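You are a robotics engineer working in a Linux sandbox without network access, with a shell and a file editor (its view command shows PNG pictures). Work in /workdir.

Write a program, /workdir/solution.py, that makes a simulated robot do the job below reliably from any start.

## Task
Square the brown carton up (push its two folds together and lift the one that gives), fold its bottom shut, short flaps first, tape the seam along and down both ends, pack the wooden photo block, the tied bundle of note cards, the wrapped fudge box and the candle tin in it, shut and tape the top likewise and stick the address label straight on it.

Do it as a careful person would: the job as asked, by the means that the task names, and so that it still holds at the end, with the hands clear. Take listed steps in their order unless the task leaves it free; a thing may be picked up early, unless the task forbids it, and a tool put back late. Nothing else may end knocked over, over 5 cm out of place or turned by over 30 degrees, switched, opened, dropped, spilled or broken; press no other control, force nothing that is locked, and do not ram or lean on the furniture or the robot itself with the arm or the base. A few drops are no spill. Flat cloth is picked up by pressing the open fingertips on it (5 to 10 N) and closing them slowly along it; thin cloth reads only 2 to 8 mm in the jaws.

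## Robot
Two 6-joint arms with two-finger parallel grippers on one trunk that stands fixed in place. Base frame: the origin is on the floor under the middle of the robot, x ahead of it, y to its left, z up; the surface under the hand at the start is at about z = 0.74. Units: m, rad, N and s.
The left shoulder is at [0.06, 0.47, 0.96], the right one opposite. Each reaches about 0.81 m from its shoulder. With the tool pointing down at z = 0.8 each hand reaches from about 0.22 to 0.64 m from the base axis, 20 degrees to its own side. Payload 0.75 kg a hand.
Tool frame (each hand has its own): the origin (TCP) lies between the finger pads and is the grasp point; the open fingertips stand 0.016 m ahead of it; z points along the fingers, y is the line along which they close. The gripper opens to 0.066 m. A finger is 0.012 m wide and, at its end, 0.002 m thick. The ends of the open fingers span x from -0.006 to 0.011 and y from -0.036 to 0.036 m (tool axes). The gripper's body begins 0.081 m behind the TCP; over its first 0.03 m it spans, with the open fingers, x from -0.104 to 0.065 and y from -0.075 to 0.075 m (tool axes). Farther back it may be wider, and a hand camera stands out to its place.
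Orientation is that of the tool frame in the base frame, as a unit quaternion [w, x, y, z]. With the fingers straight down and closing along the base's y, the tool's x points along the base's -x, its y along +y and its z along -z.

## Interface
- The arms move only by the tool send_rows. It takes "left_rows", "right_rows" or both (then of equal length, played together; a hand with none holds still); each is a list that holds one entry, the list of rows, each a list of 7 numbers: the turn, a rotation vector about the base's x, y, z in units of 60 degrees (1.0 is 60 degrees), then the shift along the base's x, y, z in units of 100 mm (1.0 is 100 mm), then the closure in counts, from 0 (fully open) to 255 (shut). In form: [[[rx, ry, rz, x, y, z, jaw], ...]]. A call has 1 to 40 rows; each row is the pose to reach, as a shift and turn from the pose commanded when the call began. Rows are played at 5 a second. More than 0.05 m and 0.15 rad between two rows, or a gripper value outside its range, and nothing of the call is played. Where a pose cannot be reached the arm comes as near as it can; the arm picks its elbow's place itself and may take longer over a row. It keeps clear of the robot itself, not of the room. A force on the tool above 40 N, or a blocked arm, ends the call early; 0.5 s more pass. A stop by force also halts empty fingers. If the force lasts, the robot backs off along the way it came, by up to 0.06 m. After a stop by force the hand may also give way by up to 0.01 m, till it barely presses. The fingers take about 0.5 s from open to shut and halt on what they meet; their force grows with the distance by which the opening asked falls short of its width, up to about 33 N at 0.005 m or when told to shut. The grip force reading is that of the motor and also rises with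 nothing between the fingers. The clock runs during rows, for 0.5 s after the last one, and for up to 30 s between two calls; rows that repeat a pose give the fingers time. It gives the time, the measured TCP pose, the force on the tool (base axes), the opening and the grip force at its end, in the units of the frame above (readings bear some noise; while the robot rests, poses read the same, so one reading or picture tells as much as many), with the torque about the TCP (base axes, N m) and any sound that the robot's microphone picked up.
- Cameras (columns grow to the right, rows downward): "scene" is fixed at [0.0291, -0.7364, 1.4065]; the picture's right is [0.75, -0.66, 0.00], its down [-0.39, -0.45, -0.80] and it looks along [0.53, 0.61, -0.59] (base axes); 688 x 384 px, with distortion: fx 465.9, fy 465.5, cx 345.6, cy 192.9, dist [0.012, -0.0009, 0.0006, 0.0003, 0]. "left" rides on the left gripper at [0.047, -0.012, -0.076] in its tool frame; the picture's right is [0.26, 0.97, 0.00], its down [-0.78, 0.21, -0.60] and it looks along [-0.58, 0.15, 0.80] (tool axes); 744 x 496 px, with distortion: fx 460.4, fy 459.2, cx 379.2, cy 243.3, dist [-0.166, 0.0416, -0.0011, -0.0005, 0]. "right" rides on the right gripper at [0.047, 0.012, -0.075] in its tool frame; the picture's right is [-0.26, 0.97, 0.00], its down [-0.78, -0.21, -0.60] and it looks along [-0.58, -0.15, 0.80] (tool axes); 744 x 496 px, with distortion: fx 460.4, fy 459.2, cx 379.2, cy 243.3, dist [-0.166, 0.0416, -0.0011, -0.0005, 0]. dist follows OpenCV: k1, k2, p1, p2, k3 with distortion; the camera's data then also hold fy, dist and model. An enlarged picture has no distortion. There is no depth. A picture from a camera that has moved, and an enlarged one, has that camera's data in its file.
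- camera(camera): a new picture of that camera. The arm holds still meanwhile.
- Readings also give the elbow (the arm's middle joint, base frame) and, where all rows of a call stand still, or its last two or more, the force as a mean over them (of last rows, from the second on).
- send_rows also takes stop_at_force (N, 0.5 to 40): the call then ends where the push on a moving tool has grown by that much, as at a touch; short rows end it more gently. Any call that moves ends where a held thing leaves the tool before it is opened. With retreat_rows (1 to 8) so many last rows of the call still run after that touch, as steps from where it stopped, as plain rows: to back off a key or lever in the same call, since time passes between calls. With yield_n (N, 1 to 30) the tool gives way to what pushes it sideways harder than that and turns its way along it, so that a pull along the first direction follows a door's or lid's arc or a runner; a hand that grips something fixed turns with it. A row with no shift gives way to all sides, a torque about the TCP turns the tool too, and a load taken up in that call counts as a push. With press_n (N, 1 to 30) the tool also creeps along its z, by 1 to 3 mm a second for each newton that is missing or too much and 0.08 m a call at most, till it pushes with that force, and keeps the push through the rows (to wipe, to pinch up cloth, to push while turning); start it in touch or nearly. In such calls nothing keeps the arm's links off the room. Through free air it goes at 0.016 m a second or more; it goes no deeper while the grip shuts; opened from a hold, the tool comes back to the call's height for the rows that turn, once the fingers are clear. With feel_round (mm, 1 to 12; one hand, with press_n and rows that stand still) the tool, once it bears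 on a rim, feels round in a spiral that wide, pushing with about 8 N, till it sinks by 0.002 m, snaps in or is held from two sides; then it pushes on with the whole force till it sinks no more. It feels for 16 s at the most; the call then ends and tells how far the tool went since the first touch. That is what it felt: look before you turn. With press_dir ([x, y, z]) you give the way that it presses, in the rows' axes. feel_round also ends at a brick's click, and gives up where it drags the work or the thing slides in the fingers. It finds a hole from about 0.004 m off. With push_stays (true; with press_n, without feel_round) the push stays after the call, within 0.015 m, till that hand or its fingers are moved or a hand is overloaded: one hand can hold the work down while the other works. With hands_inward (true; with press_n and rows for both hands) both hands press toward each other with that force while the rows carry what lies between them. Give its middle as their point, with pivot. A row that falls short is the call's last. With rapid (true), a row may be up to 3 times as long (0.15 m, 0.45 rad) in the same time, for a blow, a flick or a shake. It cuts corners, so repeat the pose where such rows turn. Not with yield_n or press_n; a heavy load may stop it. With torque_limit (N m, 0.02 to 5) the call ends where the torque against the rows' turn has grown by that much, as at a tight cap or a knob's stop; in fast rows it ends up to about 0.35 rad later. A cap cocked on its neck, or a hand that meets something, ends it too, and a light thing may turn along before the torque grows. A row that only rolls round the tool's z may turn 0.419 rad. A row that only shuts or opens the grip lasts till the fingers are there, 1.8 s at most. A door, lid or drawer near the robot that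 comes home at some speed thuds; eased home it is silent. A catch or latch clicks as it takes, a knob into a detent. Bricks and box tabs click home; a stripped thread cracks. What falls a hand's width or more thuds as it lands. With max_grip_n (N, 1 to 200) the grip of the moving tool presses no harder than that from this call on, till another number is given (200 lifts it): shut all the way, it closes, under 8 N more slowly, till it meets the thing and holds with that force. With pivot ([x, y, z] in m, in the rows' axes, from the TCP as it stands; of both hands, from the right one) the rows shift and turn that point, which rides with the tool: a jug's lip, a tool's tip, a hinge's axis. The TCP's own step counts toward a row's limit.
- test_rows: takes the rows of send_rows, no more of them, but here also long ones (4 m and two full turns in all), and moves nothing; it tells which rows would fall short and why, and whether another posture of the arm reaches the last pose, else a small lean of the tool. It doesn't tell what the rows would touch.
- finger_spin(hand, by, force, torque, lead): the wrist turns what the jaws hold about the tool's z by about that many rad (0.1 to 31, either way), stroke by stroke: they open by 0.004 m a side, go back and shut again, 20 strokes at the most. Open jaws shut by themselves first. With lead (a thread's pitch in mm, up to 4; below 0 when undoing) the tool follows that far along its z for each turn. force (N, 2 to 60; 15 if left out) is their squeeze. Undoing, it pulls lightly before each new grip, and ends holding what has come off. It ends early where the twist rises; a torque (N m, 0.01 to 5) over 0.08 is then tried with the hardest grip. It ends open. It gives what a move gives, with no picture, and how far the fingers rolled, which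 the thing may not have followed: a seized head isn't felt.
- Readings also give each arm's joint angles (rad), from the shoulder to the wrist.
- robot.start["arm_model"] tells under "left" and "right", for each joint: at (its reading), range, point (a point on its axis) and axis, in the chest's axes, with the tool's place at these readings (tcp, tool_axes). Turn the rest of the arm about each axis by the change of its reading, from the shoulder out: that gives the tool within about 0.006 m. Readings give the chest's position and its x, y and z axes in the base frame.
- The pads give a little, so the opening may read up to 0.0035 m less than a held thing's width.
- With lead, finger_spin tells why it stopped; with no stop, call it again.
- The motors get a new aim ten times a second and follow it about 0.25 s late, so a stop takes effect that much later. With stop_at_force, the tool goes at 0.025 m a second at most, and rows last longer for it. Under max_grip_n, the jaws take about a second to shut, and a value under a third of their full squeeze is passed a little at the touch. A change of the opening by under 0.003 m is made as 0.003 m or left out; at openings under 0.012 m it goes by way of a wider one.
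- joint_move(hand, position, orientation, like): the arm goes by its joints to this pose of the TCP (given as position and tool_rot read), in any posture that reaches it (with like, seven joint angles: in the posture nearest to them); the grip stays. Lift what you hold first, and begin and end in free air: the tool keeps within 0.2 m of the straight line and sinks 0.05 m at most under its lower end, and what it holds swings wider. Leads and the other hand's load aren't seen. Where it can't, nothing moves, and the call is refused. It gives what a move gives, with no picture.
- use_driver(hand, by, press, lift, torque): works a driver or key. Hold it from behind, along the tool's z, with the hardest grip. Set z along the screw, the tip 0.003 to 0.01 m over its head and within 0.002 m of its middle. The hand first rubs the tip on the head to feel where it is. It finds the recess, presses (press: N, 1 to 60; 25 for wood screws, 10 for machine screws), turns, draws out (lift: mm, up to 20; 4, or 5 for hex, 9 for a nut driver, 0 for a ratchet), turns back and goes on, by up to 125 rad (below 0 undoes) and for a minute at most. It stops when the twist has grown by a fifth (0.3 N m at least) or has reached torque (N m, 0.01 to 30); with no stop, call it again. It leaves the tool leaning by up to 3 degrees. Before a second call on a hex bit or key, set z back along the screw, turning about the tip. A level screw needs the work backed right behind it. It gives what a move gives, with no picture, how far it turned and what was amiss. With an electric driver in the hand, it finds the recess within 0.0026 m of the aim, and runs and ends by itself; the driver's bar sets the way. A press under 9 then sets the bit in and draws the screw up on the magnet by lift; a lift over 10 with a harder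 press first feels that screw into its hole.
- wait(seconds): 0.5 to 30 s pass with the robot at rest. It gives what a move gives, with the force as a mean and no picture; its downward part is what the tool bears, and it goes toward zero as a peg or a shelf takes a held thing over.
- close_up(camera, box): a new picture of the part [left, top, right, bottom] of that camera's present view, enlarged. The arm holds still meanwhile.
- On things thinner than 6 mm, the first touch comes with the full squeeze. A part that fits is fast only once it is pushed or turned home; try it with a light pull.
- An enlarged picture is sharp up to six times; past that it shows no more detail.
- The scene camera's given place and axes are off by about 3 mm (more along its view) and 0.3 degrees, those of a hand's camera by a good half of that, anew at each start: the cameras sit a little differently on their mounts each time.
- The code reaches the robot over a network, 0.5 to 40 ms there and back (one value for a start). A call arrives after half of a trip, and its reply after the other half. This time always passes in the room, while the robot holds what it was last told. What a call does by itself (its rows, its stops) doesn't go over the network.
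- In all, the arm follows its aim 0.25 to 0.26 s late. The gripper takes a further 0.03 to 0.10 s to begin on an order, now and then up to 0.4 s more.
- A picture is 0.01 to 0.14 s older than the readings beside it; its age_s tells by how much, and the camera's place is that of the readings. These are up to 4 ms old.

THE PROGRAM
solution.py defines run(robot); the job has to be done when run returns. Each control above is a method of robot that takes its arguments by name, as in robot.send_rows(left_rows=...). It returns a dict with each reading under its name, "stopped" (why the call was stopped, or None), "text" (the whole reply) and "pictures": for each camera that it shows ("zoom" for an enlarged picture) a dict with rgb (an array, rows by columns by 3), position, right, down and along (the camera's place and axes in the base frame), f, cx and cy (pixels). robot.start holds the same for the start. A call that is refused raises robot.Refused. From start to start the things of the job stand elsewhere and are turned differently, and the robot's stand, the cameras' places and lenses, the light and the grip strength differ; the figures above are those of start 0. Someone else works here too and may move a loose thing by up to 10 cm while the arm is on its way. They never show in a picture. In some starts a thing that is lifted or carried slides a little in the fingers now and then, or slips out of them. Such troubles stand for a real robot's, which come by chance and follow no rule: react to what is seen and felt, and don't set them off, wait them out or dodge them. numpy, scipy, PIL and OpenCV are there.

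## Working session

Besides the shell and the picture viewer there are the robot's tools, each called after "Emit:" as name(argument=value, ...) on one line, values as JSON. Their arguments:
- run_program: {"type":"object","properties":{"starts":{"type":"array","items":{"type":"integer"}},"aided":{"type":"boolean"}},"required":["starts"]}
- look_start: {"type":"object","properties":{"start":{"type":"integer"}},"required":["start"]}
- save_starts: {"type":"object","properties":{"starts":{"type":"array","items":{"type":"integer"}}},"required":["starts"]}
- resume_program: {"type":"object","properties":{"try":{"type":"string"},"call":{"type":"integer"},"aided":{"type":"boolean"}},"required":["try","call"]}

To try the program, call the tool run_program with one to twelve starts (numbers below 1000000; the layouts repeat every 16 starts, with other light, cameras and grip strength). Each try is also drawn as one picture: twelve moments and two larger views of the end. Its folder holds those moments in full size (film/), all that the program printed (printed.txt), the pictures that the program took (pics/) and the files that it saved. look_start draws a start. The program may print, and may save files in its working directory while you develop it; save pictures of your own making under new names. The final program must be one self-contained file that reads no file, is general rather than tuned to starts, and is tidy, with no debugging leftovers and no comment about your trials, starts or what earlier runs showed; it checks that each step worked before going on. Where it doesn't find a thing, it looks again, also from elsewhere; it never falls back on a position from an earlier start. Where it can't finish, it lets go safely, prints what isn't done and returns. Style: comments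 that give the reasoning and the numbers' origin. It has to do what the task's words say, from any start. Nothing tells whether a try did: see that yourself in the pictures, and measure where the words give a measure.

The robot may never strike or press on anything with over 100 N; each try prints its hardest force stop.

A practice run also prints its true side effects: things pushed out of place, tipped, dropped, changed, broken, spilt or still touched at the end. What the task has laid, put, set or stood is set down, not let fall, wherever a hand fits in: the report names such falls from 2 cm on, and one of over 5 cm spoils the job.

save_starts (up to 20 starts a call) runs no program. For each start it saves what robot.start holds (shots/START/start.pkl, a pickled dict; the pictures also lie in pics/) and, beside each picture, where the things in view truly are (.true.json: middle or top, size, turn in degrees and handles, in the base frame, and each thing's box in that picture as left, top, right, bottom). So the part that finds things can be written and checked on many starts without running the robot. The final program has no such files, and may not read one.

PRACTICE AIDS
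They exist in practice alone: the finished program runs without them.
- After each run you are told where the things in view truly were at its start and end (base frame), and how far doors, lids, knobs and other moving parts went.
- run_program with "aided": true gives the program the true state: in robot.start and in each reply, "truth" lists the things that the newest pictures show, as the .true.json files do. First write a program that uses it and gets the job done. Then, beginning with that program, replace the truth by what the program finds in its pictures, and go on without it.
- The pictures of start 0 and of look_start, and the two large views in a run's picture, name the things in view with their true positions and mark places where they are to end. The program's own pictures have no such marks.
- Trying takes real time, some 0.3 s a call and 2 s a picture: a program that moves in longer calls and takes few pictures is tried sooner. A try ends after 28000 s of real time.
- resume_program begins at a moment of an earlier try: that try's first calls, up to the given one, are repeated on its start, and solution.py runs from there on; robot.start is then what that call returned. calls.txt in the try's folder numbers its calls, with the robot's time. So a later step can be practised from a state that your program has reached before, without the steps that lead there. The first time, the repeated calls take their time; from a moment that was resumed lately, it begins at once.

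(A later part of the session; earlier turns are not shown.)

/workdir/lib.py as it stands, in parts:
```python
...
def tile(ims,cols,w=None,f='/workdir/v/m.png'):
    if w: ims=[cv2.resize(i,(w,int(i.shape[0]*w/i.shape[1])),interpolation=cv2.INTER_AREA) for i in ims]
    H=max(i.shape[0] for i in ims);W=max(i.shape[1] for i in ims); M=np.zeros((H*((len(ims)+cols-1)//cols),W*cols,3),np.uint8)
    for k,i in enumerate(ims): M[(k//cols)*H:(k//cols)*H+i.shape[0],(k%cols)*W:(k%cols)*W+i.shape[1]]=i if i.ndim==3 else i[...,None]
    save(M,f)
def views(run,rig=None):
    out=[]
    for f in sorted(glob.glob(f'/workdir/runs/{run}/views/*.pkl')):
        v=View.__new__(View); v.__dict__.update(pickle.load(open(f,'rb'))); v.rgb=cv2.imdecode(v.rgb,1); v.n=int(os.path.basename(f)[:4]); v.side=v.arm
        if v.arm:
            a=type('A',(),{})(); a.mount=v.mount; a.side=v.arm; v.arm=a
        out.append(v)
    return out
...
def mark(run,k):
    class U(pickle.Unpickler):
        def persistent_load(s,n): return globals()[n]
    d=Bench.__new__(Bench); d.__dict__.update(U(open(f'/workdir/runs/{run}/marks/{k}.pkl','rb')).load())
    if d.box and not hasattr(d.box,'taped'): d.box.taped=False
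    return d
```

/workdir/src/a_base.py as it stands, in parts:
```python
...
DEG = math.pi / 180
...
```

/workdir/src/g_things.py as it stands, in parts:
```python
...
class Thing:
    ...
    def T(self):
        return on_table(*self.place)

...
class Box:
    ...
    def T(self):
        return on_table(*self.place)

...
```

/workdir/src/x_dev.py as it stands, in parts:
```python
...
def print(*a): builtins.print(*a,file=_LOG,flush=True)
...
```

Emit:
run_program(starts=[96,73,88,57,89,92,102,103,104,106,107,109], aided=true)

```text
start 96: the program ran to its end; ended at 2774 s after 1093 calls; force stops 0; side effects: none; picture: runs/105_start96/film.png
truly, at the start (base frame, m): brown carton middle [0.433, -0.187, 0.742], turned -98.0 degrees; wooden photo block middle [0.381, 0.142, 0.752], turned -179.0 degrees; brown carton inside top [0.391, -0.181, 0.813], turned -98.0 degrees; tied bundle of note cards middle [0.4, 0.016, 0.75], turned -112.0 degrees; wrapped fudge box middle [0.485, 0.18, 0.757], turned 86.0 degrees; candle tin middle [0.301, -0.026, 0.757], turned -81.0 degrees; address label middle [0.538, 0.02, 0.815], turned -74.0 degrees; label feeder middle [0.563, 0.027, 0.777], turned -74.0 degrees; brown carton left bottom flap middle [0.358, -0.146, 0.748], turned to 0.0 degrees (shut 90.0, open 0.0); brown carton front bottom flap middle [0.35, -0.175, 0.742], turned to 0.0 degrees (shut 90.0, open 0.0); brown carton left wall middle [0.437, -0.157, 0.748], turned to 2.0 degrees (shut 90.0, open 0.0); brown carton back bottom flap middle [0.33, -0.314, 0.751], turned to 0.0 degrees (shut 90.0, open 0.0); brown carton right bottom flap middle [0.329, -0.344, 0.744], turned to -0.0 degrees (shut 90.0, open 0.0); brown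 carton back wall middle [0.413, -0.326, 0.751], turned to 178.0 degrees (shut 90.0, open 0.0); brown carton left top flap middle [0.516, -0.169, 0.748], turned to 0.0 degrees (shut 90.0, open 0.0); brown carton right wall middle [0.408, -0.356, 0.744], turned to 2.0 degrees (shut 90.0, open 0.0)
truly, at the end (base frame, m): brown carton middle [0.396, -0.228, 0.79], turned -66.0 degrees; wrapped fudge box middle [0.363, -0.246, 0.76], turned 113.0 degrees; address label middle [0.325, -0.255, 0.84], turned -159.0 degrees; brown carton right top flap middle [0.357, -0.32, 0.834], turned to 90.0 degrees (shut 90.0, open 0.0); brown carton right wall middle [0.372, -0.352, 0.79], turned to 88.2 degrees (shut 90.0, open 0.0); brown carton back top flap middle [0.299, -0.275, 0.838], turned to 90.3 degrees (shut 90.0, open 0.0); red tape gun middle [0.507, -0.597, 0.769], turned -4.0 degrees; brown carton back wall middle [0.266, -0.289, 0.79], turned to 91.8 degrees (shut 90.0, open 0.0); brown carton front top flap middle [0.363, -0.242, 0.838], turned to 90.3 degrees (shut 90.0, open 0.0); brown carton left top flap middle [0.305, -0.198, 0.834], turned to 90.0 degrees (shut 90.0, open 0.0)
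truly, parts that move: brown carton left bottom flap turns from 90 (shut) to 0 (open) degrees: 0 at the start, 0 to 148.1 on the way, 89.7 at the end; brown carton front bottom flap turns from 90 (shut) to 0 (open) degrees: 0 at the start, 0 to 90.3 on the way, 90 at the end; brown carton left wall turns from 90 (shut) to 0 (open) degrees: 2 at the start, 2 to 132.1 on the way, 88.2 at the end; brown carton back bottom flap turns from 90 (shut) to 0 (open) degrees: 0 at the start, 0 to 90.3 on the way, 90 at the end; brown carton right bottom flap turns from 90 (shut) to 0 (open) degrees: -0 at the start, -1.3 to 148.5 on the way, 89.7 at the end; brown carton back wall turns from 90 (shut) to 0 (open) degrees: 178 at the start, 47.9 to 178 on the way, 91.8 at the end; brown carton left top flap turns from 90 (shut) to 0 (open) degrees: 0 at the start, 0 to 147.6 on the way, 90 at the end; brown carton right wall turns from 90 (shut) to 0 (open) degrees: 2 at the start, 2 to 94 on the way, 88.2 at the end

start 73: the program ran to its end; ended at 2129 s after 902 calls; force stops 0; side effects: none; picture: runs/105_start73/film.png
truly, at the start (base frame, m): brown carton middle [0.45, -0.098, 0.742], turned -90.0 degrees; wooden photo block middle [0.352, 0.094, 0.752], turned -87.0 degrees; brown carton inside top [0.408, -0.099, 0.813], turned -90.0 degrees; tied bundle of note cards middle [0.443, 0.13, 0.75], turned 171.0 degrees; wrapped fudge box middle [0.34, 0.182, 0.757], turned 23.0 degrees; candle tin middle [0.315, 0.275, 0.757], turned 67.0 degrees; address label middle [0.598, 0.122, 0.815], turned -73.0 degrees; brown carton left bottom flap middle [0.37, -0.069, 0.748], turned to 0.0 degrees (shut 90.0, open 0.0); brown carton front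 bottom flap middle [0.366, -0.099, 0.742], turned to 0.0 degrees (shut 90.0, open 0.0); brown carton back bottom flap middle [0.367, -0.239, 0.751], turned to 0.0 degrees (shut 90.0, open 0.0); brown carton left wall middle [0.45, -0.068, 0.748], turned to 2.0 degrees (shut 90.0, open 0.0); brown carton right bottom flap middle [0.372, -0.269, 0.744], turned to -0.0 degrees (shut 90.0, open 0.0); brown carton back wall middle [0.451, -0.238, 0.751], turned to 178.0 degrees (shut 90.0, open 0.0); brown carton right wall middle [0.452, -0.269, 0.744], turned to 2.0 degrees (shut 90.0, open 0.0); brown carton left top flap middle [0.53, -0.068, 0.748], turned to 0.0 degrees (shut 90.0, open 0.0); brown carton front top flap middle [0.534, -0.098, 0.742], turned to 0.0 degrees (shut 90.0, open 0.0)
truly, at the end (base frame, m): brown carton middle [0.404, -0.219, 0.79], turned -91.0 degrees; address label middle [0.334, -0.22, 0.84], turned 179.0 degrees; brown carton right top flap middle [0.331, -0.285, 0.834], turned to 90.2 degrees (shut 90.0, open 0.0); brown carton right wall middle [0.33, -0.32, 0.79], turned to 89.3 degrees (shut 90.0, open 0.0); red tape gun middle [0.457, -0.438, 0.769], turned 18.0 degrees; brown carton back top flap middle [0.296, -0.219, 0.838], turned to 90.2 degrees (shut 90.0, open 0.0); brown carton front top flap middle [0.369, -0.219, 0.838], turned to 90.4 degrees (shut 90.0, open 0.0); cardboard base middle [0.509, -0.774, 0.745], turned 112.0 degrees
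truly, parts that move: brown carton left bottom flap turns from 90 (shut) to 0 (open) degrees: 0 at the start, 0 to 148.7 on the way, 89.7 at the end; brown carton front bottom flap turns from 90 (shut) to 0 (open) degrees: 0 at the start, 0 to 90.3 on the way, 90 at the end; brown carton back bottom flap turns from 90 (shut) to 0 (open) degrees: 0 at the start, 0 to 90.4 on the way, 90 at the end; brown carton left wall turns from 90 (shut) to 0 (open) degrees: 2 at the start, 2 to 131.6 on the way, 89.3 at the end; brown carton right bottom flap turns from 90 (shut) to 0 (open) degrees: -0 at the start, -0.8 to 148.4 on the way, 89.7 at the end; brown carton back wall turns from 90 (shut) to 0 (open) degrees: 178 at the start, 48.4 to 178 on the way, 90.7 at the end; brown carton right wall turns from 90 (shut) to 0 (open) degrees: 2 at the start, 2 to 131.6 on the way, 89.3 at the end; brown carton left top flap turns from 90 (shut) to 0 (open) degrees: 0 at the start, 0 to 148.7 on the way, 90.1 at the end

start 88: the program ran to its end; ended at 2018 s after 819 calls; force stops 0; side effects: none; picture: runs/105_start88/film.png
truly, at the start (base frame, m): brown carton middle [0.483, -0.134, 0.742], turned -104.0 degrees; wooden photo block middle [0.383, 0.124, 0.752], turned -81.0 degrees; brown carton inside top [0.442, -0.123, 0.813], turned -104.0 degrees; tied bundle of note cards middle [0.551, 0.058, 0.75], turned 112.0 degrees; wrapped fudge box middle [0.33, -0.027, 0.757], turned -20.0 degrees; candle tin middle [0.491, 0.154, 0.757], turned -80.0 degrees; address label middle [0.604, 0.18, 0.815], turned -96.0 degrees; brown carton back bottom flap middle [0.367, -0.248, 0.751], turned to 0.0 degrees (shut 90.0, open 0.0); brown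 carton front bottom flap middle [0.402, -0.113, 0.742], turned to 0.0 degrees (shut 90.0, open 0.0); brown carton left bottom flap middle [0.413, -0.085, 0.748], turned to 0.0 degrees (shut 90.0, open 0.0); label feeder middle [0.629, 0.177, 0.777], turned -96.0 degrees; brown carton right bottom flap middle [0.363, -0.279, 0.744], turned to -0.0 degrees (shut 90.0, open 0.0); brown carton back wall middle [0.448, -0.269, 0.751], turned to 178.0 degrees (shut 90.0, open 0.0); brown carton left wall middle [0.491, -0.105, 0.748], turned to 2.0 degrees (shut 90.0, open 0.0); brown carton right wall middle [0.441, -0.299, 0.744], turned to 2.0 degrees (shut 90.0, open 0.0); brown carton back top flap middle [0.529, -0.29, 0.751], turned to 0.0 degrees (shut 90.0, open 0.0)
truly, at the end (base frame, m): brown carton middle [0.436, -0.023, 0.79], turned -46.0 degrees; tied bundle of note cards middle [0.433, -0.121, 0.757], turned -46.0 degrees; address label middle [0.385, -0.072, 0.84], turned -138.0 degrees; cardboard base middle [0.443, -0.804, 0.745], turned 88.0 degrees; red tape gun middle [0.558, -0.556, 0.769], turned 11.0 degrees
truly, parts that move: brown carton back bottom flap turns from 90 (shut) to 0 (open) degrees: 0 at the start, 0 to 90.3 on the way, 90 at the end; brown carton front bottom flap turns from 90 (shut) to 0 (open) degrees: 0 at the start, 0 to 90.4 on the way, 90 at the end; brown carton left bottom flap turns from 90 (shut) to 0 (open) degrees: 0 at the start, 0 to 147.8 on the way, 89.7 at the end; brown carton right bottom flap turns from 90 (shut) to 0 (open) degrees: -0 at the start, -1.9 to 149.1 on the way, 89.7 at the end; brown carton back wall turns from 90 (shut) to 0 (open) degrees: 178 at the start, 47.7 to 178 on the way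, 90.9 at the end; brown carton left wall turns from 90 (shut) to 0 (open) degrees: 2 at the start, 2 to 132.3 on the way, 89.1 at the end; brown carton right wall turns from 90 (shut) to 0 (open) degrees: 2 at the start, 2 to 132.3 on the way, 89.1 at the end; brown carton back top flap turns from 90 (shut) to 0 (open) degrees: 0 at the start, -105.1 to 90.4 on the way, 90.2 at the end

start 57: the program ran to its end; ended at 2111 s after 859 calls; force stops 0; side effects: none; picture: runs/105_start57/film.png
truly, at the start (base frame, m): brown carton middle [0.45, -0.099, 0.742], turned -90.0 degrees; wooden photo block middle [0.352, 0.093, 0.752], turned -87.0 degrees; brown carton inside top [0.408, -0.099, 0.813], turned -90.0 degrees; tied bundle of note cards middle [0.443, 0.129, 0.75], turned 171.0 degrees; wrapped fudge box middle [0.34, 0.181, 0.757], turned 23.0 degrees; candle tin middle [0.315, 0.275, 0.757], turned 67.0 degrees; address label middle [0.598, 0.122, 0.815], turned -73.0 degrees; label feeder middle [0.623, 0.129, 0.777], turned -73.0 degrees; brown carton left bottom flap middle [0.37, -0.069, 0.748], turned to 0.0 degrees (shut 90.0, open 0.0); brown carton front bottom flap middle [0.366, -0.099, 0.742], turned to 0.0 degrees (shut 90.0, open 0.0); brown carton left wall middle [0.45, -0.068, 0.748], turned to 2.0 degrees (shut 90.0, open 0.0); brown carton left top flap middle [0.53, -0.068, 0.748], turned to 0.0 degrees (shut 90.0, open 0.0); brown carton back bottom flap middle [0.367, -0.239, 0.751], turned to 0.0 degrees (shut 90.0, open 0.0); brown carton right bottom flap middle [0.371, -0.269, 0.744], turned to -0.0 degrees (shut 90.0, open 0.0); brown carton front top flap middle [0.534, -0.098, 0.742], turned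 to 0.0 degrees (shut 90.0, open 0.0); brown carton back wall middle [0.451, -0.238, 0.751], turned to 178.0 degrees (shut 90.0, open 0.0)
truly, at the end (base frame, m): brown carton middle [0.405, -0.177, 0.79], turned -89.0 degrees; address label middle [0.335, -0.18, 0.84], turned -179.0 degrees; red tape gun middle [0.448, -0.443, 0.769], turned 16.0 degrees; brown carton right wall middle [0.334, -0.28, 0.79], turned to 89.9 degrees (shut 90.0, open 0.0); brown carton right top flap middle [0.334, -0.245, 0.834], turned to 90.1 degrees (shut 90.0, open 0.0); cardboard base middle [0.509, -0.775, 0.745], turned 112.0 degrees
truly, parts that move: brown carton left bottom flap turns from 90 (shut) to 0 (open) degrees: 0 at the start, 0 to 146.8 on the way, 89.7 at the end; brown carton front bottom flap turns from 90 (shut) to 0 (open) degrees: 0 at the start, 0 to 90.3 on the way, 90 at the end; brown carton left wall turns from 90 (shut) to 0 (open) degrees: 2 at the start, 2 to 132.6 on the way, 89.9 at the end; brown carton left top flap turns from 90 (shut) to 0 (open) degrees: 0 at the start, 0 to 149.1 on the way, 90.1 at the end; brown carton back bottom flap turns from 90 (shut) to 0 (open) degrees: 0 at the start, 0 to 90.3 on the way, 90 at the end; brown carton right bottom flap turns from 90 (shut) to 0 (open) degrees: -0 at the start, -0.7 to 149.5 on the way, 89.7 at the end; brown carton front top flap turns from 90 (shut) to 0 (open) degrees: 0 at the start, -109.5 to 90.4 on the way, 90.4 at the end; brown carton back wall turns from 90 (shut) to 0 (open) degrees: 178 at the start, 47.4 to 178 on the way, 90.1 at the end

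start 89: the program ran to its end; ended at 3145 s after 1242 calls; force stops 0; side effects: none; picture: runs/105_start89/film.png
truly, at the start (base frame, m): brown carton middle [0.45, -0.099, 0.742], turned -90.0 degrees; wooden photo block middle [0.352, 0.093, 0.752], turned -87.0 degrees; brown carton inside top [0.408, -0.099, 0.813], turned -90.0 degrees; tied bundle of note cards middle [0.443, 0.129, 0.75], turned 171.0 degrees; wrapped fudge box middle [0.34, 0.181, 0.757], turned 23.0 degrees; candle tin middle [0.315, 0.275, 0.757], turned 67.0 degrees; address label middle [0.598, 0.122, 0.815], turned -73.0 degrees; brown carton back bottom flap middle [0.367, -0.239, 0.751], turned to 0.0 degrees (shut 90.0, open 0.0); brown carton front bottom flap middle [0.366, -0.099, 0.742], turned to 0.0 degrees (shut 90.0, open 0.0); brown carton left bottom flap middle [0.37, -0.069, 0.748], turned to 0.0 degrees (shut 90.0, open 0.0); brown carton back wall middle [0.451, -0.238, 0.751], turned to 178.0 degrees (shut 90.0, open 0.0); brown carton right bottom flap middle [0.371, -0.269, 0.744], turned to -0.0 degrees (shut 90.0, open 0.0); brown carton left wall middle [0.45, -0.068, 0.748], turned to 2.0 degrees (shut 90.0, open 0.0); brown carton right wall middle [0.451, -0.269, 0.744], turned to 2.0 degrees (shut 90.0, open 0.0); brown carton back top flap middle [0.535, -0.238, 0.751], turned to 0.0 degrees (shut 90.0, open 0.0); brown carton front top flap middle [0.534, -0.098, 0.742], turned to 0.0 degrees (shut 90.0, open 0.0)
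truly, at the end (base frame, m): brown carton middle [0.404, -0.175, 0.79], turned -89.0 degrees; address label middle [0.335, -0.177, 0.84], turned -180.0 degrees; red tape gun middle [0.454, -0.442, 0.769], turned 17.0 degrees; brown carton right wall middle [0.334, -0.281, 0.79], turned to 87.2 degrees (shut 90.0, open 0.0); brown carton right top flap middle [0.332, -0.246, 0.834], turned to 90.1 degrees (shut 90.0, open 0.0); cardboard base middle [0.509, -0.775, 0.745], turned 112.0 degrees
truly, parts that move: brown carton back bottom flap turns from 90 (shut) to 0 (open) degrees: 0 at the start, 0 to 90.3 on the way, 90 at the end; brown carton front bottom flap turns from 90 (shut) to 0 (open) degrees: 0 at the start, 0 to 90.4 on the way, 90 at the end; brown carton left bottom flap turns from 90 (shut) to 0 (open) degrees: 0 at the start, 0 to 148.5 on the way, 89.7 at the end; brown carton back wall turns from 90 (shut) to 0 (open) degrees: 178 at the start, 48.8 to 178 on the way, 92.8 at the end; brown carton right bottom flap turns from 90 (shut) to 0 (open) degrees: -0 at the start, -0.6 to 148.9 on the way, 89.7 at the end; brown carton left wall turns from 90 (shut) to 0 (open) degrees: 2 at the start, 2 to 131.2 on the way, 87.2 at the end; brown carton right wall turns from 90 (shut) to 0 (open) degrees: 2 at the start, 2 to 93.8 on the way, 87.2 at the end; brown carton back top flap turns from 90 (shut) to 0 (open) degrees: 0 at the start, -104.7 to 90.4 on the way, 90.2 at the end

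start 92: the program ran to its end; ended at 2094 s after 883 calls; force stops 0; side effects: none; picture: runs/105_start92/film.png
truly, at the start (base frame, m): brown carton middle [0.434, -0.226, 0.742], turned -107.0 degrees; wooden photo block middle [0.323, 0.01, 0.752], turned -93.0 degrees; brown carton inside top [0.394, -0.214, 0.813], turned -107.0 degrees; tied bundle of note cards middle [0.292, -0.101, 0.75], turned 173.0 degrees; wrapped fudge box middle [0.458, -0.004, 0.757], turned -145.0 degrees; candle tin middle [0.374, 0.105, 0.757], turned -63.0 degrees; address label middle [0.592, 0.036, 0.815], turned -67.0 degrees; brown carton back wall middle [0.394, -0.36, 0.751], turned to 178.0 degrees (shut 90.0, open 0.0); brown carton back bottom flap middle [0.314, -0.336, 0.751], turned to 0.0 degrees (shut 90.0, open 0.0); brown carton front bottom flap middle [0.354, -0.202, 0.742], turned to 0.0 degrees (shut 90.0, open 0.0); brown carton left bottom flap middle [0.366, -0.174, 0.748], turned to 0.0 degrees (shut 90.0, open 0.0); brown carton left wall middle [0.443, -0.197, 0.748], turned to 2.0 degrees (shut 90.0, open 0.0); brown carton right bottom flap middle [0.309, -0.366, 0.744], turned to -0.0 degrees (shut 90.0, open 0.0); brown carton right wall middle [0.385, -0.389, 0.744], turned to 2.0 degrees (shut 90.0, open 0.0); brown carton left top flap middle [0.519, -0.22, 0.748], turned to 0.0 degrees (shut 90.0, open 0.0); brown carton back top flap middle [0.474, -0.384, 0.751], turned to 0.0 degrees (shut 90.0, open 0.0)
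truly, at the end (base frame, m): brown carton middle [0.382, -0.176, 0.79], turned -50.0 degrees; wrapped fudge box middle [0.352, -0.201, 0.76], turned 130.0 degrees; address label middle [0.329, -0.223, 0.84], turned -142.0 degrees; brown carton right top flap middle [0.37, -0.274, 0.834], turned to 90.0 degrees (shut 90.0, open 0.0); red tape gun middle [0.513, -0.607, 0.769], turned 5.0 degrees; brown carton back top flap middle [0.301, -0.247, 0.838], turned to 90.1 degrees (shut 90.0, open 0.0); brown carton right wall middle [0.393, -0.301, 0.79], turned to 88.6 degrees (shut 90.0, open 0.0); brown carton back wall middle [0.274, -0.27, 0.79], turned to 91.4 degrees (shut 90.0, open 0.0)
truly, parts that move: brown carton back wall turns from 90 (shut) to 0 (open) degrees: 178 at the start, 47.6 to 178 on the way, 91.4 at the end; brown carton back bottom flap turns from 90 (shut) to 0 (open) degrees: 0 at the start, 0 to 90.3 on the way, 90 at the end; brown carton front bottom flap turns from 90 (shut) to 0 (open) degrees: 0 at the start, 0 to 90.4 on the way, 90 at the end; brown carton left bottom flap turns from 90 (shut) to 0 (open) degrees: 0 at the start, 0 to 148.9 on the way, 89.7 at the end; brown carton left wall turns from 90 (shut) to 0 (open) degrees: 2 at the start, 2 to 132.4 on the way, 88.6 at the end; brown carton right bottom flap turns from 90 (shut) to 0 (open) degrees: -0 at the start, -2.4 to 148.3 on the way, 89.7 at the end; brown carton right wall turns from 90 (shut) to 0 (open) degrees: 2 at the start, 2 to 132.4 on the way, 88.6 at the end; brown carton left top flap turns from 90 (shut) to 0 (open) degrees: 0 at the start, 0 to 148.5 on the way, 90 at the end

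start 102: the program ran to its end; ended at 2209 s after 912 calls; force stops 0; side effects: none; picture: runs/105_start102/film.png
truly, at the start (base frame, m): brown carton middle [0.457, -0.231, 0.742], turned -92.0 degrees; wooden photo block middle [0.394, -0.049, 0.752], turned -76.0 degrees; brown carton inside top [0.415, -0.23, 0.813], turned -92.0 degrees; tied bundle of note cards middle [0.498, -0.07, 0.75], turned 76.0 degrees; wrapped fudge box middle [0.428, 0.193, 0.757], turned -26.0 degrees; candle tin middle [0.486, 0.056, 0.757], turned 142.0 degrees; address label middle [0.628, 0.062, 0.815], turned -85.0 degrees; brown carton back wall middle [0.452, -0.371, 0.751], turned to 178.0 degrees (shut 90.0, open 0.0); brown carton back bottom flap middle [0.368, -0.368, 0.751], turned to 0.0 degrees (shut 90.0, open 0.0); brown carton left wall middle [0.458, -0.201, 0.748], turned to 2.0 degrees (shut 90.0, open 0.0); brown carton front bottom flap middle [0.373, -0.228, 0.742], turned to 0.0 degrees (shut 90.0, open 0.0); brown carton left bottom flap middle [0.378, -0.198, 0.748], turned to 0.0 degrees (shut 90.0, open 0.0); brown carton right wall middle [0.45, -0.401, 0.744], turned to 2.0 degrees (shut 90.0, open 0.0); brown carton back top flap middle [0.535, -0.374, 0.751], turned to 0.0 degrees (shut 90.0, open 0.0); brown carton right bottom flap middle [0.371, -0.398, 0.744], turned to -0.0 degrees (shut 90.0, open 0.0); brown carton front top flap middle [0.541, -0.234, 0.742], turned to 0.0 degrees (shut 90.0, open 0.0)
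truly, at the end (base frame, m): brown carton middle [0.458, -0.216, 0.79], turned -92.0 degrees; wooden photo block middle [0.391, -0.145, 0.759], turned 89.0 degrees; tied bundle of note cards middle [0.387, -0.284, 0.757], turned 89.0 degrees; address label middle [0.383, -0.216, 0.84], turned 178.0 degrees; brown carton right top flap middle [0.383, -0.283, 0.834], turned to 90.0 degrees (shut 90.0, open 0.0); brown carton right wall middle [0.383, -0.318, 0.79], turned to 88.0 degrees (shut 90.0, open 0.0); red tape gun middle [0.53, -0.61, 0.769], turned -2.0 degrees; brown carton back top flap middle [0.35, -0.218, 0.838], turned to 90.2 degrees (shut 90.0, open 0.0)
truly, parts that move: brown carton back wall turns from 90 (shut) to 0 (open) degrees: 178 at the start, 48.6 to 178 on the way, 92 at the end; brown carton back bottom flap turns from 90 (shut) to 0 (open) degrees: 0 at the start, 0 to 90.4 on the way, 90 at the end; brown carton left wall turns from 90 (shut) to 0 (open) degrees: 2 at the start, 2 to 131.3 on the way, 88 at the end; brown carton front bottom flap turns from 90 (shut) to 0 (open) degrees: 0 at the start, 0 to 90.3 on the way, 90 at the end; brown carton left bottom flap turns from 90 (shut) to 0 (open) degrees: 0 at the start, 0 to 149 on the way, 89.7 at the end; brown carton right wall turns from 90 (shut) to 0 (open) degrees: 2 at the start, 2 to 131.4 on the way, 88 at the end; brown carton back top flap turns from 90 (shut) to 0 (open) degrees: 0 at the start, -104.2 to 90.3 on the way, 90.2 at the end; brown carton right bottom flap turns from 90 (shut) to 0 (open) degrees: -0 at the start, -0.7 to 147.8 on the way, 89.7 at the end

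start 103: the program ran to its end; ended at 2070 s after 840 calls; force stops 0; side effects: none; picture: runs/105_start103/film.png
truly, at the start (base frame, m): brown carton middle [0.386, -0.066, 0.742], turned -82.0 degrees; wooden photo block middle [0.324, 0.089, 0.752], turned -87.0 degrees; brown carton inside top [0.345, -0.072, 0.813], turned -82.0 degrees; tied bundle of note cards middle [0.449, 0.167, 0.75], turned -148.0 degrees; wrapped fudge box middle [0.354, 0.162, 0.757], turned -88.0 degrees; candle tin middle [0.413, 0.276, 0.757], turned 54.0 degrees; address label middle [0.611, 0.12, 0.815], turned -84.0 degrees; brown carton left bottom flap middle [0.303, -0.048, 0.748], turned to 0.0 degrees (shut 90.0, open 0.0); brown carton front bottom flap middle [0.303, -0.079, 0.742], turned to 0.0 degrees (shut 90.0, open 0.0); brown carton back bottom flap middle [0.324, -0.217, 0.751], turned to 0.0 degrees (shut 90.0, open 0.0); brown carton left wall middle [0.382, -0.037, 0.748], turned to 2.0 degrees (shut 90.0, open 0.0); brown carton back wall middle [0.407, -0.205, 0.751], turned to 178.0 degrees (shut 90.0, open 0.0); brown carton right bottom flap middle [0.332, -0.246, 0.744], turned to -0.0 degrees (shut 90.0, open 0.0); label feeder middle [0.637, 0.122, 0.777], turned -84.0 degrees; brown carton right wall middle [0.411, -0.235, 0.744], turned to 2.0 degrees (shut 90.0, open 0.0); brown carton left top flap middle [0.461, -0.025, 0.748], turned to 0.0 degrees (shut 90.0, open 0.0)
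truly, at the end (base frame, m): brown carton middle [0.405, -0.173, 0.79], turned -90.0 degrees; address label middle [0.333, -0.172, 0.84], turned -180.0 degrees; red tape gun middle [0.458, -0.476, 0.769], turned -1.0 degrees; cardboard base middle [0.43, -0.746, 0.745], turned 86.0 degrees; brown carton right wall middle [0.332, -0.276, 0.79], turned to 88.8 degrees (shut 90.0, open 0.0); brown carton right top flap middle [0.332, -0.241, 0.834], turned to 90.0 degrees (shut 90.0, open 0.0)
truly, parts that move: brown carton left bottom flap turns from 90 (shut) to 0 (open) degrees: 0 at the start, 0 to 148.2 on the way, 89.7 at the end; brown carton front bottom flap turns from 90 (shut) to 0 (open) degrees: 0 at the start, 0 to 90.3 on the way, 90 at the end; brown carton back bottom flap turns from 90 (shut) to 0 (open) degrees: 0 at the start, 0 to 90.4 on the way, 90 at the end; brown carton left wall turns from 90 (shut) to 0 (open) degrees: 2 at the start, 2 to 130.6 on the way, 88.8 at the end; brown carton back wall turns from 90 (shut) to 0 (open) degrees: 178 at the start, 49.4 to 178 on the way, 91.2 at the end; brown carton right bottom flap turns from 90 (shut) to 0 (open) degrees: -0 at the start, -1.2 to 148.9 on the way, 89.7 at the end; brown carton right wall turns from 90 (shut) to 0 (open) degrees: 2 at the start, 2 to 93.1 on the way, 88.8 at the end; brown carton left top flap turns from 90 (shut) to 0 (open) degrees: 0 at the start, 0 to 148.5 on the way, 90 at the end

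start 104: the program ran to its end; ended at 2066 s after 811 calls; force stops 0; side effects: none; picture: runs/105_start104/film.png
truly, at the start (base frame, m): brown carton middle [0.483, -0.134, 0.742], turned -104.0 degrees; wooden photo block middle [0.383, 0.124, 0.752], turned -81.0 degrees; brown carton inside top [0.442, -0.123, 0.813], turned -104.0 degrees; tied bundle of note cards middle [0.551, 0.058, 0.75], turned 112.0 degrees; wrapped fudge box middle [0.33, -0.026, 0.757], turned -20.0 degrees; candle tin middle [0.491, 0.154, 0.757], turned -80.0 degrees; address label middle [0.603, 0.18, 0.815], turned -96.0 degrees; brown carton left bottom flap middle [0.413, -0.085, 0.748], turned to 0.0 degrees (shut 90.0, open 0.0); brown carton front bottom flap middle [0.402, -0.113, 0.742], turned to 0.0 degrees (shut 90.0, open 0.0); brown carton back bottom flap middle [0.367, -0.248, 0.751], turned to 0.0 degrees (shut 90.0, open 0.0); label feeder middle [0.629, 0.178, 0.777], turned -96.0 degrees; brown carton left wall middle [0.491, -0.104, 0.748], turned to 2.0 degrees (shut 90.0, open 0.0); brown carton back wall middle [0.448, -0.269, 0.751], turned to 178.0 degrees (shut 90.0, open 0.0); brown carton left top flap middle [0.568, -0.124, 0.748], turned to 0.0 degrees (shut 90.0, open 0.0); brown carton front top flap middle [0.564, -0.154, 0.742], turned to 0.0 degrees (shut 90.0, open 0.0); brown carton back top flap middle [0.53, -0.29, 0.751], turned to 0.0 degrees (shut 90.0, open 0.0)
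truly, at the end (base frame, m): brown carton middle [0.441, -0.022, 0.79], turned -49.0 degrees; address label middle [0.389, -0.069, 0.84], turned -141.0 degrees; red tape gun middle [0.548, -0.56, 0.769], turned 10.0 degrees; cardboard base middle [0.444, -0.804, 0.745], turned 88.0 degrees
truly, parts that move: brown carton left bottom flap turns from 90 (shut) to 0 (open) degrees: 0 at the start, 0 to 148.4 on the way, 89.7 at the end; brown carton front bottom flap turns from 90 (shut) to 0 (open) degrees: 0 at the start, 0 to 90.3 on the way, 90 at the end; brown carton back bottom flap turns from 90 (shut) to 0 (open) degrees: 0 at the start, 0 to 90.4 on the way, 90 at the end; brown carton left wall turns from 90 (shut) to 0 (open) degrees: 2 at the start, 2 to 132.1 on the way, 88.6 at the end; brown carton back wall turns from 90 (shut) to 0 (open) degrees: 178 at the start, 47.9 to 178 on the way, 91.4 at the end; brown carton left top flap turns from 90 (shut) to 0 (open) degrees: 0 at the start, 0 to 148.6 on the way, 90 at the end; brown carton front top flap turns from 90 (shut) to 0 (open) degrees: 0 at the start, -107.8 to 90.3 on the way, 90.3 at the end; brown carton back top flap turns from 90 (shut) to 0 (open) degrees: 0 at the start, -105.6 to 90.4 on the way, 90.2 at the end

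start 106: the program ran to its end; ended at 1800 s after 752 calls; force stops 0; side effects: none; picture: runs/105_start106/film.png
truly, at the start (base frame, m): brown carton middle [0.454, -0.179, 0.742], turned -71.0 degrees; wooden photo block middle [0.366, 0.084, 0.752], turned -50.0 degrees; brown carton inside top [0.414, -0.192, 0.813], turned -71.0 degrees; tied bundle of note cards middle [0.479, 0.007, 0.75], turned 180.0 degrees; wrapped fudge box middle [0.521, 0.182, 0.757], turned -101.0 degrees; candle tin middle [0.409, 0.186, 0.757], turned -26.0 degrees; address label middle [0.589, 0.02, 0.815], turned -68.0 degrees; brown carton left bottom flap middle [0.369, -0.176, 0.748], turned to 0.0 degrees (shut 90.0, open 0.0); brown carton front bottom flap middle [0.375, -0.205, 0.742], turned to 0.0 degrees (shut 90.0, open 0.0); brown carton left wall middle [0.445, -0.15, 0.748], turned to 2.0 degrees (shut 90.0, open 0.0); brown carton back bottom flap middle [0.419, -0.338, 0.751], turned to 0.0 degrees (shut 90.0, open 0.0); brown carton left top flap middle [0.52, -0.125, 0.748], turned to 0.0 degrees (shut 90.0, open 0.0); brown carton front top flap middle [0.534, -0.152, 0.742], turned to 0.0 degrees (shut 90.0, open 0.0); brown carton back wall middle [0.499, -0.311, 0.751], turned to 178.0 degrees (shut 90.0, open 0.0); brown carton right bottom flap middle [0.433, -0.365, 0.744], turned to -0.0 degrees (shut 90.0, open 0.0); brown carton right wall middle [0.508, -0.34, 0.744], turned to 2.0 degrees (shut 90.0, open 0.0)
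truly, at the end (base frame, m): brown carton middle [0.438, -0.019, 0.79], turned -49.0 degrees; tied bundle of note cards middle [0.438, -0.118, 0.757], turned 132.0 degrees; wrapped fudge box middle [0.41, -0.044, 0.76], turned -48.0 degrees; candle tin middle [0.357, -0.091, 0.761], turned -78.0 degrees; address label middle [0.589, 0.02, 0.815], turned -68.0 degrees; brown carton back top flap middle [0.35, -0.099, 0.863], turned to 45.8 degrees (shut 90.0, open 0.0); brown carton left top flap middle [0.341, -0.017, 0.835], turned to 88.2 degrees (shut 90.0, open 0.0); brown carton front top flap middle [0.418, -0.036, 0.863], turned to 46.1 degrees (shut 90.0, open 0.0); brown carton right top flap middle [0.427, -0.118, 0.835], turned to 88.8 degrees (shut 90.0, open 0.0); brown carton left wall middle [0.317, 0.009, 0.79], turned to 89.0 degrees (shut 90.0, open 0.0); brown carton back wall middle [0.331, -0.115, 0.79], turned to 91.0 degrees (shut 90.0, open 0.0); brown carton right wall middle [0.451, -0.144, 0.79], turned to 89.0 degrees (shut 90.0, open 0.0); brown carton back bottom flap middle [0.358, -0.092, 0.742], turned to 90.0 degrees (shut 90.0, open 0.0); brown carton right bottom flap middle [0.427, -0.118, 0.745], turned to 89.7 degrees (shut 90.0, open 0.0); label feeder middle [0.613, 0.03, 0.777], turned -68.0 degrees
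truly, parts that move: brown carton left bottom flap turns from 90 (shut) to 0 (open) degrees: 0 at the start, 0 to 148 on the way, 89.7 at the end; brown carton front bottom flap turns from 90 (shut) to 0 (open) degrees: 0 at the start, 0 to 90.4 on the way, 90 at the end; brown carton left wall turns from 90 (shut) to 0 (open) degrees: 2 at the start, 2 to 133.4 on the way, 89 at the end; brown carton back bottom flap turns from 90 (shut) to 0 (open) degrees: 0 at the start, 0 to 90.3 on the way, 90 at the end; brown carton left top flap turns from 90 (shut) to 0 (open) degrees: 0 at the start, 0 to 148.1 on the way, 88.2 at the end; brown carton front top flap turns from 90 (shut) to 0 (open) degrees: 0 at the start, -105.6 to 90.3 on the way, 46.1 at the end; brown carton back wall turns from 90 (shut) to 0 (open) degrees: 178 at the start, 46.6 to 178 on the way, 91 at the end; brown carton right bottom flap turns from 90 (shut) to 0 (open) degrees: -0 at the start, -0.9 to 149 on the way, 89.7 at the end

start 107: the program ran to its end; ended at 1972 s after 829 calls; force stops 0; side effects: none; picture: runs/105_start107/film.png
truly, at the start (base frame, m): brown carton middle [0.48, -0.063, 0.742], turned -69.0 degrees; wooden photo block middle [0.357, 0.183, 0.752], turned -88.0 degrees; brown carton inside top [0.441, -0.078, 0.813], turned -69.0 degrees; tied bundle of note cards middle [0.498, 0.123, 0.75], turned -100.0 degrees; candle tin middle [0.491, 0.306, 0.757], turned -110.0 degrees; address label middle [0.602, 0.214, 0.815], turned -98.0 degrees; brown carton left bottom flap middle [0.395, -0.064, 0.748], turned to 0.0 degrees (shut 90.0, open 0.0); brown carton front bottom flap middle [0.402, -0.093, 0.742], turned to 0.0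 degrees (shut 90.0, open 0.0); brown carton left wall middle [0.469, -0.035, 0.748], turned to 2.0 degrees (shut 90.0, open 0.0); label feeder middle [0.628, 0.21, 0.777], turned -98.0 degrees; brown carton back bottom flap middle [0.452, -0.224, 0.751], turned to 0.0 degrees (shut 90.0, open 0.0); brown carton left top flap middle [0.544, -0.007, 0.748], turned to 0.0 degrees (shut 90.0, open 0.0); brown carton front top flap middle [0.559, -0.034, 0.742], turned to 0.0 degrees (shut 90.0, open 0.0); brown carton back wall middle [0.53, -0.194, 0.751], turned to 178.0 degrees (shut 90.0, open 0.0); brown carton back top flap middle [0.608, -0.164, 0.751], turned to 0.0 degrees (shut 90.0, open 0.0); red tape gun middle [0.485, -0.388, 0.769], turned 16.0 degrees
truly, at the end (base frame, m): brown carton middle [0.433, 0.017, 0.79], turned -48.0 degrees; address label middle [0.379, -0.032, 0.84], turned -140.0 degrees; red tape gun middle [0.491, -0.395, 0.769], turned 15.0 degrees; brown carton left top flap middle [0.337, 0.018, 0.834], turned to 90.0 degrees (shut 90.0, open 0.0); brown carton left wall middle [0.313, 0.045, 0.79], turned to 88.8 degrees (shut 90.0, open 0.0)
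truly, parts that move: brown carton left bottom flap turns from 90 (shut) to 0 (open) degrees: 0 at the start, 0 to 149.1 on the way, 89.7 at the end; brown carton front bottom flap turns from 90 (shut) to 0 (open) degrees: 0 at the start, 0 to 90.3 on the way, 90 at the end; brown carton left wall turns from 90 (shut) to 0 (open) degrees: 2 at the start, 2 to 131.3 on the way, 88.8 at the end; brown carton back bottom flap turns from 90 (shut) to 0 (open) degrees: 0 at the start, 0 to 90.4 on the way, 90 at the end; brown carton left top flap turns from 90 (shut) to 0 (open) degrees: 0 at the start, 0 to 149 on the way, 90 at the end; brown carton front top flap turns from 90 (shut) to 0 (open) degrees: 0 at the start, -108.2 to 90.4 on the way, 90.3 at the end; brown carton back wall turns from 90 (shut) to 0 (open) degrees: 178 at the start, 48.7 to 178 on the way, 91.2 at the end; brown carton back top flap turns from 90 (shut) to 0 (open) degrees: 0 at the start, -101.7 to 90.4 on the way, 90.2 at the end

start 109: the program ran to its end; ended at 2150 s after 861 calls; force stops 0; side effects: none; picture: runs/105_start109/film.png
truly, at the start (base frame, m): wooden photo block middle [0.374, 0.085, 0.752], turned -7.0 degrees; brown carton inside top [0.341, -0.15, 0.813], turned -62.0 degrees; tied bundle of note cards middle [0.479, 0.071, 0.75], turned 118.0 degrees; wrapped fudge box middle [0.353, 0.208, 0.757], turned 23.0 degrees; candle tin middle [0.479, 0.173, 0.757], turned 14.0 degrees; address label middle [0.578, 0.067, 0.815], turned -92.0 degrees; brown carton back bottom flap middle [0.369, -0.293, 0.751], turned to 0.0 degrees (shut 90.0, open 0.0); brown carton back wall middle [0.443, -0.254, 0.751], turned to 178.0 degrees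 (shut 90.0, open 0.0); brown carton right bottom flap middle [0.387, -0.318, 0.744], turned to -0.0 degrees (shut 90.0, open 0.0); label feeder middle [0.604, 0.067, 0.777], turned -92.0 degrees; brown carton front bottom flap middle [0.304, -0.17, 0.742], turned to 0.0 degrees (shut 90.0, open 0.0); brown carton left bottom flap middle [0.293, -0.141, 0.748], turned to 0.0 degrees (shut 90.0, open 0.0); brown carton left wall middle [0.364, -0.104, 0.748], turned to 2.0 degrees (shut 90.0, open 0.0); brown carton back top flap middle [0.517, -0.215, 0.751], turned to 0.0 degrees (shut 90.0, open 0.0); brown carton left top flap middle [0.435, -0.066, 0.748], turned to 0.0 degrees (shut 90.0, open 0.0); brown carton front top flap middle [0.452, -0.091, 0.742], turned to 0.0 degrees (shut 90.0, open 0.0)
truly, at the end (base frame, m): brown carton middle [0.4, -0.168, 0.79], turned -86.0 degrees; tied bundle of note cards middle [0.338, -0.247, 0.757], turned 95.0 degrees; address label middle [0.327, -0.175, 0.84], turned -176.0 degrees; red tape gun middle [0.479, -0.495, 0.769], turned 10.0 degrees; brown carton right wall middle [0.336, -0.275, 0.79], turned to 89.5 degrees (shut 90.0, open 0.0); brown carton right top flap middle [0.334, -0.24, 0.834], turned to 90.0 degrees (shut 90.0, open 0.0); cardboard base middle [0.377, -0.875, 0.745], turned 84.0 degrees
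truly, parts that move: brown carton back bottom flap turns from 90 (shut) to 0 (open) degrees: 0 at the start, 0 to 90.3 on the way, 90 at the end; brown carton back wall turns from 90 (shut) to 0 (open) degrees: 178 at the start, 47.9 to 178 on the way, 90.5 at the end; brown carton right bottom flap turns from 90 (shut) to 0 (open) degrees: -0 at the start, -0.4 to 148.6 on the way, 89.7 at the end; brown carton front bottom flap turns from 90 (shut) to 0 (open) degrees: 0 at the start, 0 to 90.4 on the way, 90 at the end; brown carton left bottom flap turns from 90 (shut) to 0 (open) degrees: 0 at the start, 0 to 148.2 on the way, 89.7 at the end; brown carton left wall turns from 90 (shut) to 0 (open) degrees: 2 at the start, 2 to 132.1 on the way, 89.5 at the end; brown carton back top flap turns from 90 (shut) to 0 (open) degrees: 0 at the start, -105.2 to 90.4 on the way, 90.2 at the end; brown carton left top flap turns from 90 (shut) to 0 (open) degrees: 0 at the start, 0 to 148 on the way, 90 at the end
```

```bash
cd /workdir; rm -rf old/src_105; cp -r src old/src_105; grep -E "RETRY|FAILED|END" runs/105_start*/out.txt | cut -c10-220; grep -vE "saw (photo|fudge|candle|note)|NOT (candle)" runs/105_start106/out.txt | tail -22 | cut -c1-220
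```

```text
start102/out.txt:[204] RETRY: the fingers miss the note cards
start102/out.txt:END
start103/out.txt:[142] RETRY: the flat carton keeps moving
start103/out.txt:END
start104/out.txt:[82] RETRY: the photo block keeps moving
start104/out.txt:END
start106/out.txt:[124] RETRY: the fingers miss the note cards
start106/out.txt:[138] RETRY: the fingers miss the note cards
start106/out.txt:[179] RETRY: the flat carton doesn't follow the fingers
start106/out.txt:[350] RETRY: a move ended early: stopped in row 13 (right hand): the held thing left the tool; the commanded pose is now the measured one
start106/out.txt:[662] RETRY: a move ended early: stopped in row 3 (right hand): the held thing left the tool; the commanded pose is now the measured one
start106/out.txt:[752] FAILED NoRoom('there is no room or reach for moving the tape gun') ['tape_seam:2520', 'attempt:1523', 'tape_once:2507', 'fetch_gun:2369', 'plan_stage:1769']
start107/out.txt:END
start109/out.txt:[147] RETRY: the flat carton keeps moving
start109/out.txt:END
start57/out.txt:[86] RETRY: a move ended early: stopped in row 3 (left hand): the held thing left the tool; the commanded pose is now the measured one
start57/out.txt:END
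start73/out.txt:[145] RETRY: the flat carton keeps moving
start73/out.txt:END
start88/out.txt:END
start89/out.txt:[344] RETRY: the tape isn't on the seam
start89/out.txt:[469] RETRY: the tape doesn't hold the flaps down
start89/out.txt:[594] RETRY: the tape isn't on the seam
start89/out.txt:END
start92/out.txt:END
start96/out.txt:[312] RETRY: the tape isn't on the far end
start96/out.txt:[399] RETRY: the tape isn't on the far end
start96/out.txt:[416] RETRY: a move ended early: stopped in row 18 (right hand): the held thing left the tool; the commanded pose is now the measured one
start96/out.txt:[719] RETRY: a move ended early: stopped in row 4 (right hand): the held thing left the tool; the commanded pose is now the measured one
start96/out.txt:END
[604]   saw box [ 0.403 -0.262] [-51.  91.  -0.  -1. -63. -61.] sup 0.82 err [0.6 0.7] 0.8 | bb=90 bt=-62 fb=90 ft=-61 lb=90 lw=89 rb=90 @find<see_box<pack
[613]   right holds fudge box w=0.0498
[639]   left holds candle tin w=0.0507
[652]   saw box [ 0.403 -0.263] [-51.  91.   0.  -1. -63. -61.] sup 0.79 err [-0.1  0.3] 0.8 | bb=90 bt=-62 fb=90 ft=-61 lb=90 lw=89 rb=90 @find<see_box<pack
[661]   right holds candle tin w=0.0507
[662] ! ['stopped in row 3 (right hand): the held thing left the tool; the commanded pose is now the measured one'] @ pick_up<pack
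[662] RETRY: a move ended early: stopped in row 3 (right hand): the held thing left the tool; the commanded pose is now the measured one
[676]   saw box [ 0.403 -0.262] [-51.  91.  -0.  -1. -63. -62.] sup 0.79 err [-0.2  0.8] 0.8 | bb=90 bt=-62 fb=90 ft=-61 lb=90 lw=89 rb=90 @find<see_box<pack
[683]   right holds candle tin w=0.0507
[700] spy  [  0.403  -0.263 -52.   ] bb=90 bt=-62 fb=90 ft=-61 lb=90 lw=89 rb=90
   pack_all done, cpu 33
== mark 11 call 700 t 1636
[713]   saw box [ 0.393 -0.061] [-51.  91.  -0.  -1. -64. -61.] sup 0.83 err [-0.1  1.3] -0.1 | bb=90 bt=-62 fb=90 ft=-61 lb=90 lw=89 rb=90 @find<see_box<pull_box
[714] spy  [  0.393  -0.062 -51.   ] bb=90 bt=-62 fb=90 ft=-61 lb=90 lw=89 rb=90
   bring_to_work done, cpu 3
== mark 12 call 714 t 1663
[731]   saw box [ 0.392 -0.061] [-51.  91.  90.  92. -64. -60.] sup 0.88 err [0.4 0.8] -0.1 | bb=90 bt=-62 fb=90 ft=-61 lb=90 lt=88 lw=89 rb=90 rt=89 @find<see_box<fold_short_flaps
[751]   saw box [ 0.384 -0.065] [-48.  91.  89.  93.  47.  47.] sup 0.91 err [-0.3  0.9] 0.5 | bb=90 bt=46 fb=90 ft=46 lb=90 lt=88 lw=89 rb=90 rt=89 @find<see_box<fold_long_flaps
[752] spy  [  0.384  -0.066 -49.   ] bb=90 bt=46 fb=90 ft=46 lb=90 lt=88 lw=89 rb=90 rt=89
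   shut_flaps done, cpu 6
== mark 13 call 752 t 1796
[752] FAILED NoRoom('there is no room or reach for moving the tape gun') ['tape_seam:2520', 'attempt:1523', 'tape_once:2507', 'fetch_gun:2369', 'plan_stage:1769']
```

```bash
cd /workdir; export OMP_NUM_THREADS=1; grep -vE "saw (photo|fudge|candle|note)|NOT (candle)" runs/105_start106/out.txt | sed -n '/^\[350/,/mark 8/p' | cut -c1-200; grep "'gun'" runs/105_start106/out.txt; python - <<'E'
from lib import *
d=mark('105_start106',13); print(d.gun.place*(1,1,1/DEG),d.front,d.edge,d.backdrop[0].T[:3,3],d.box.place)
V=[v for v in views('105_start106') if 350<v.n<420 and 'fetch_gun' in v.where or v.n==752]
tile([v.rgb for v in V[:3]+V[-1:]],2,640)
E
```

```text
[350] ! ['stopped in row 13 (right hand): the held thing left the tool; the commanded pose is now the measured one'] @ return_gun<empty_hands
[350] RETRY: a move ended early: stopped in row 13 (right hand): the held thing left the tool; the commanded pose is now the measured one
[363]   NOT tape gun [  0.595  -0.417 -76.395] sup 0.49 col 1.65 err [ -87.4 -224.7] 11.6 @find<seek<fetch_gun
[363]   NOT tape gun [ 0.734 -0.361 -0.403] sup 0.48 col 1.68 err [  51.2 -168.7] 87.6 @find<seek<fetch_gun
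[363]   NOT tape gun [   0.513   -0.337 -132.383] sup 0.53 col 1.68 err [-169.3 -145.3] -44.4 @find<seek<fetch_gun
[365]   saw tape gun [ 0.684 -0.192 91.942] sup 0.78 col 2.69 err [1.5 0.1] -0.1 @find<seek<fetch_gun
[369]   saw box [ 0.39  -0.058] [-48.  89.  90.  90.  90.  90.] sup 0.88 err [-0.4  0.7] 0.9 | bb=90 fb=90 lb=90 lw=89 rb=90 @find<see_box<check_tape
[375] spy  [  0.39   -0.059 -49.   ] bb=90 fb=90 lb=90 lw=89 rb=90
   tape_seam done, cpu 85
== mark 8 call 375 t 953
    {'gun': [0.637, -0.6, 9.799], 'flat': [0.402, -0.2, -90.0, -75.0], 'work': [0.39, -0.06, -50.0], 'turn': [0.375, -0.1, -90.0], 'pack': [0.405, -0.27, -50.0]} 0.2920000000000001 0.25400000000000017
[ 0.6839 -0.1918 91.9416] 0.2920000000000001 0.25400000000000017 [ 0.7883 -0.271   0.8682] [ 0.3837 -0.0651 -0.8464]
```

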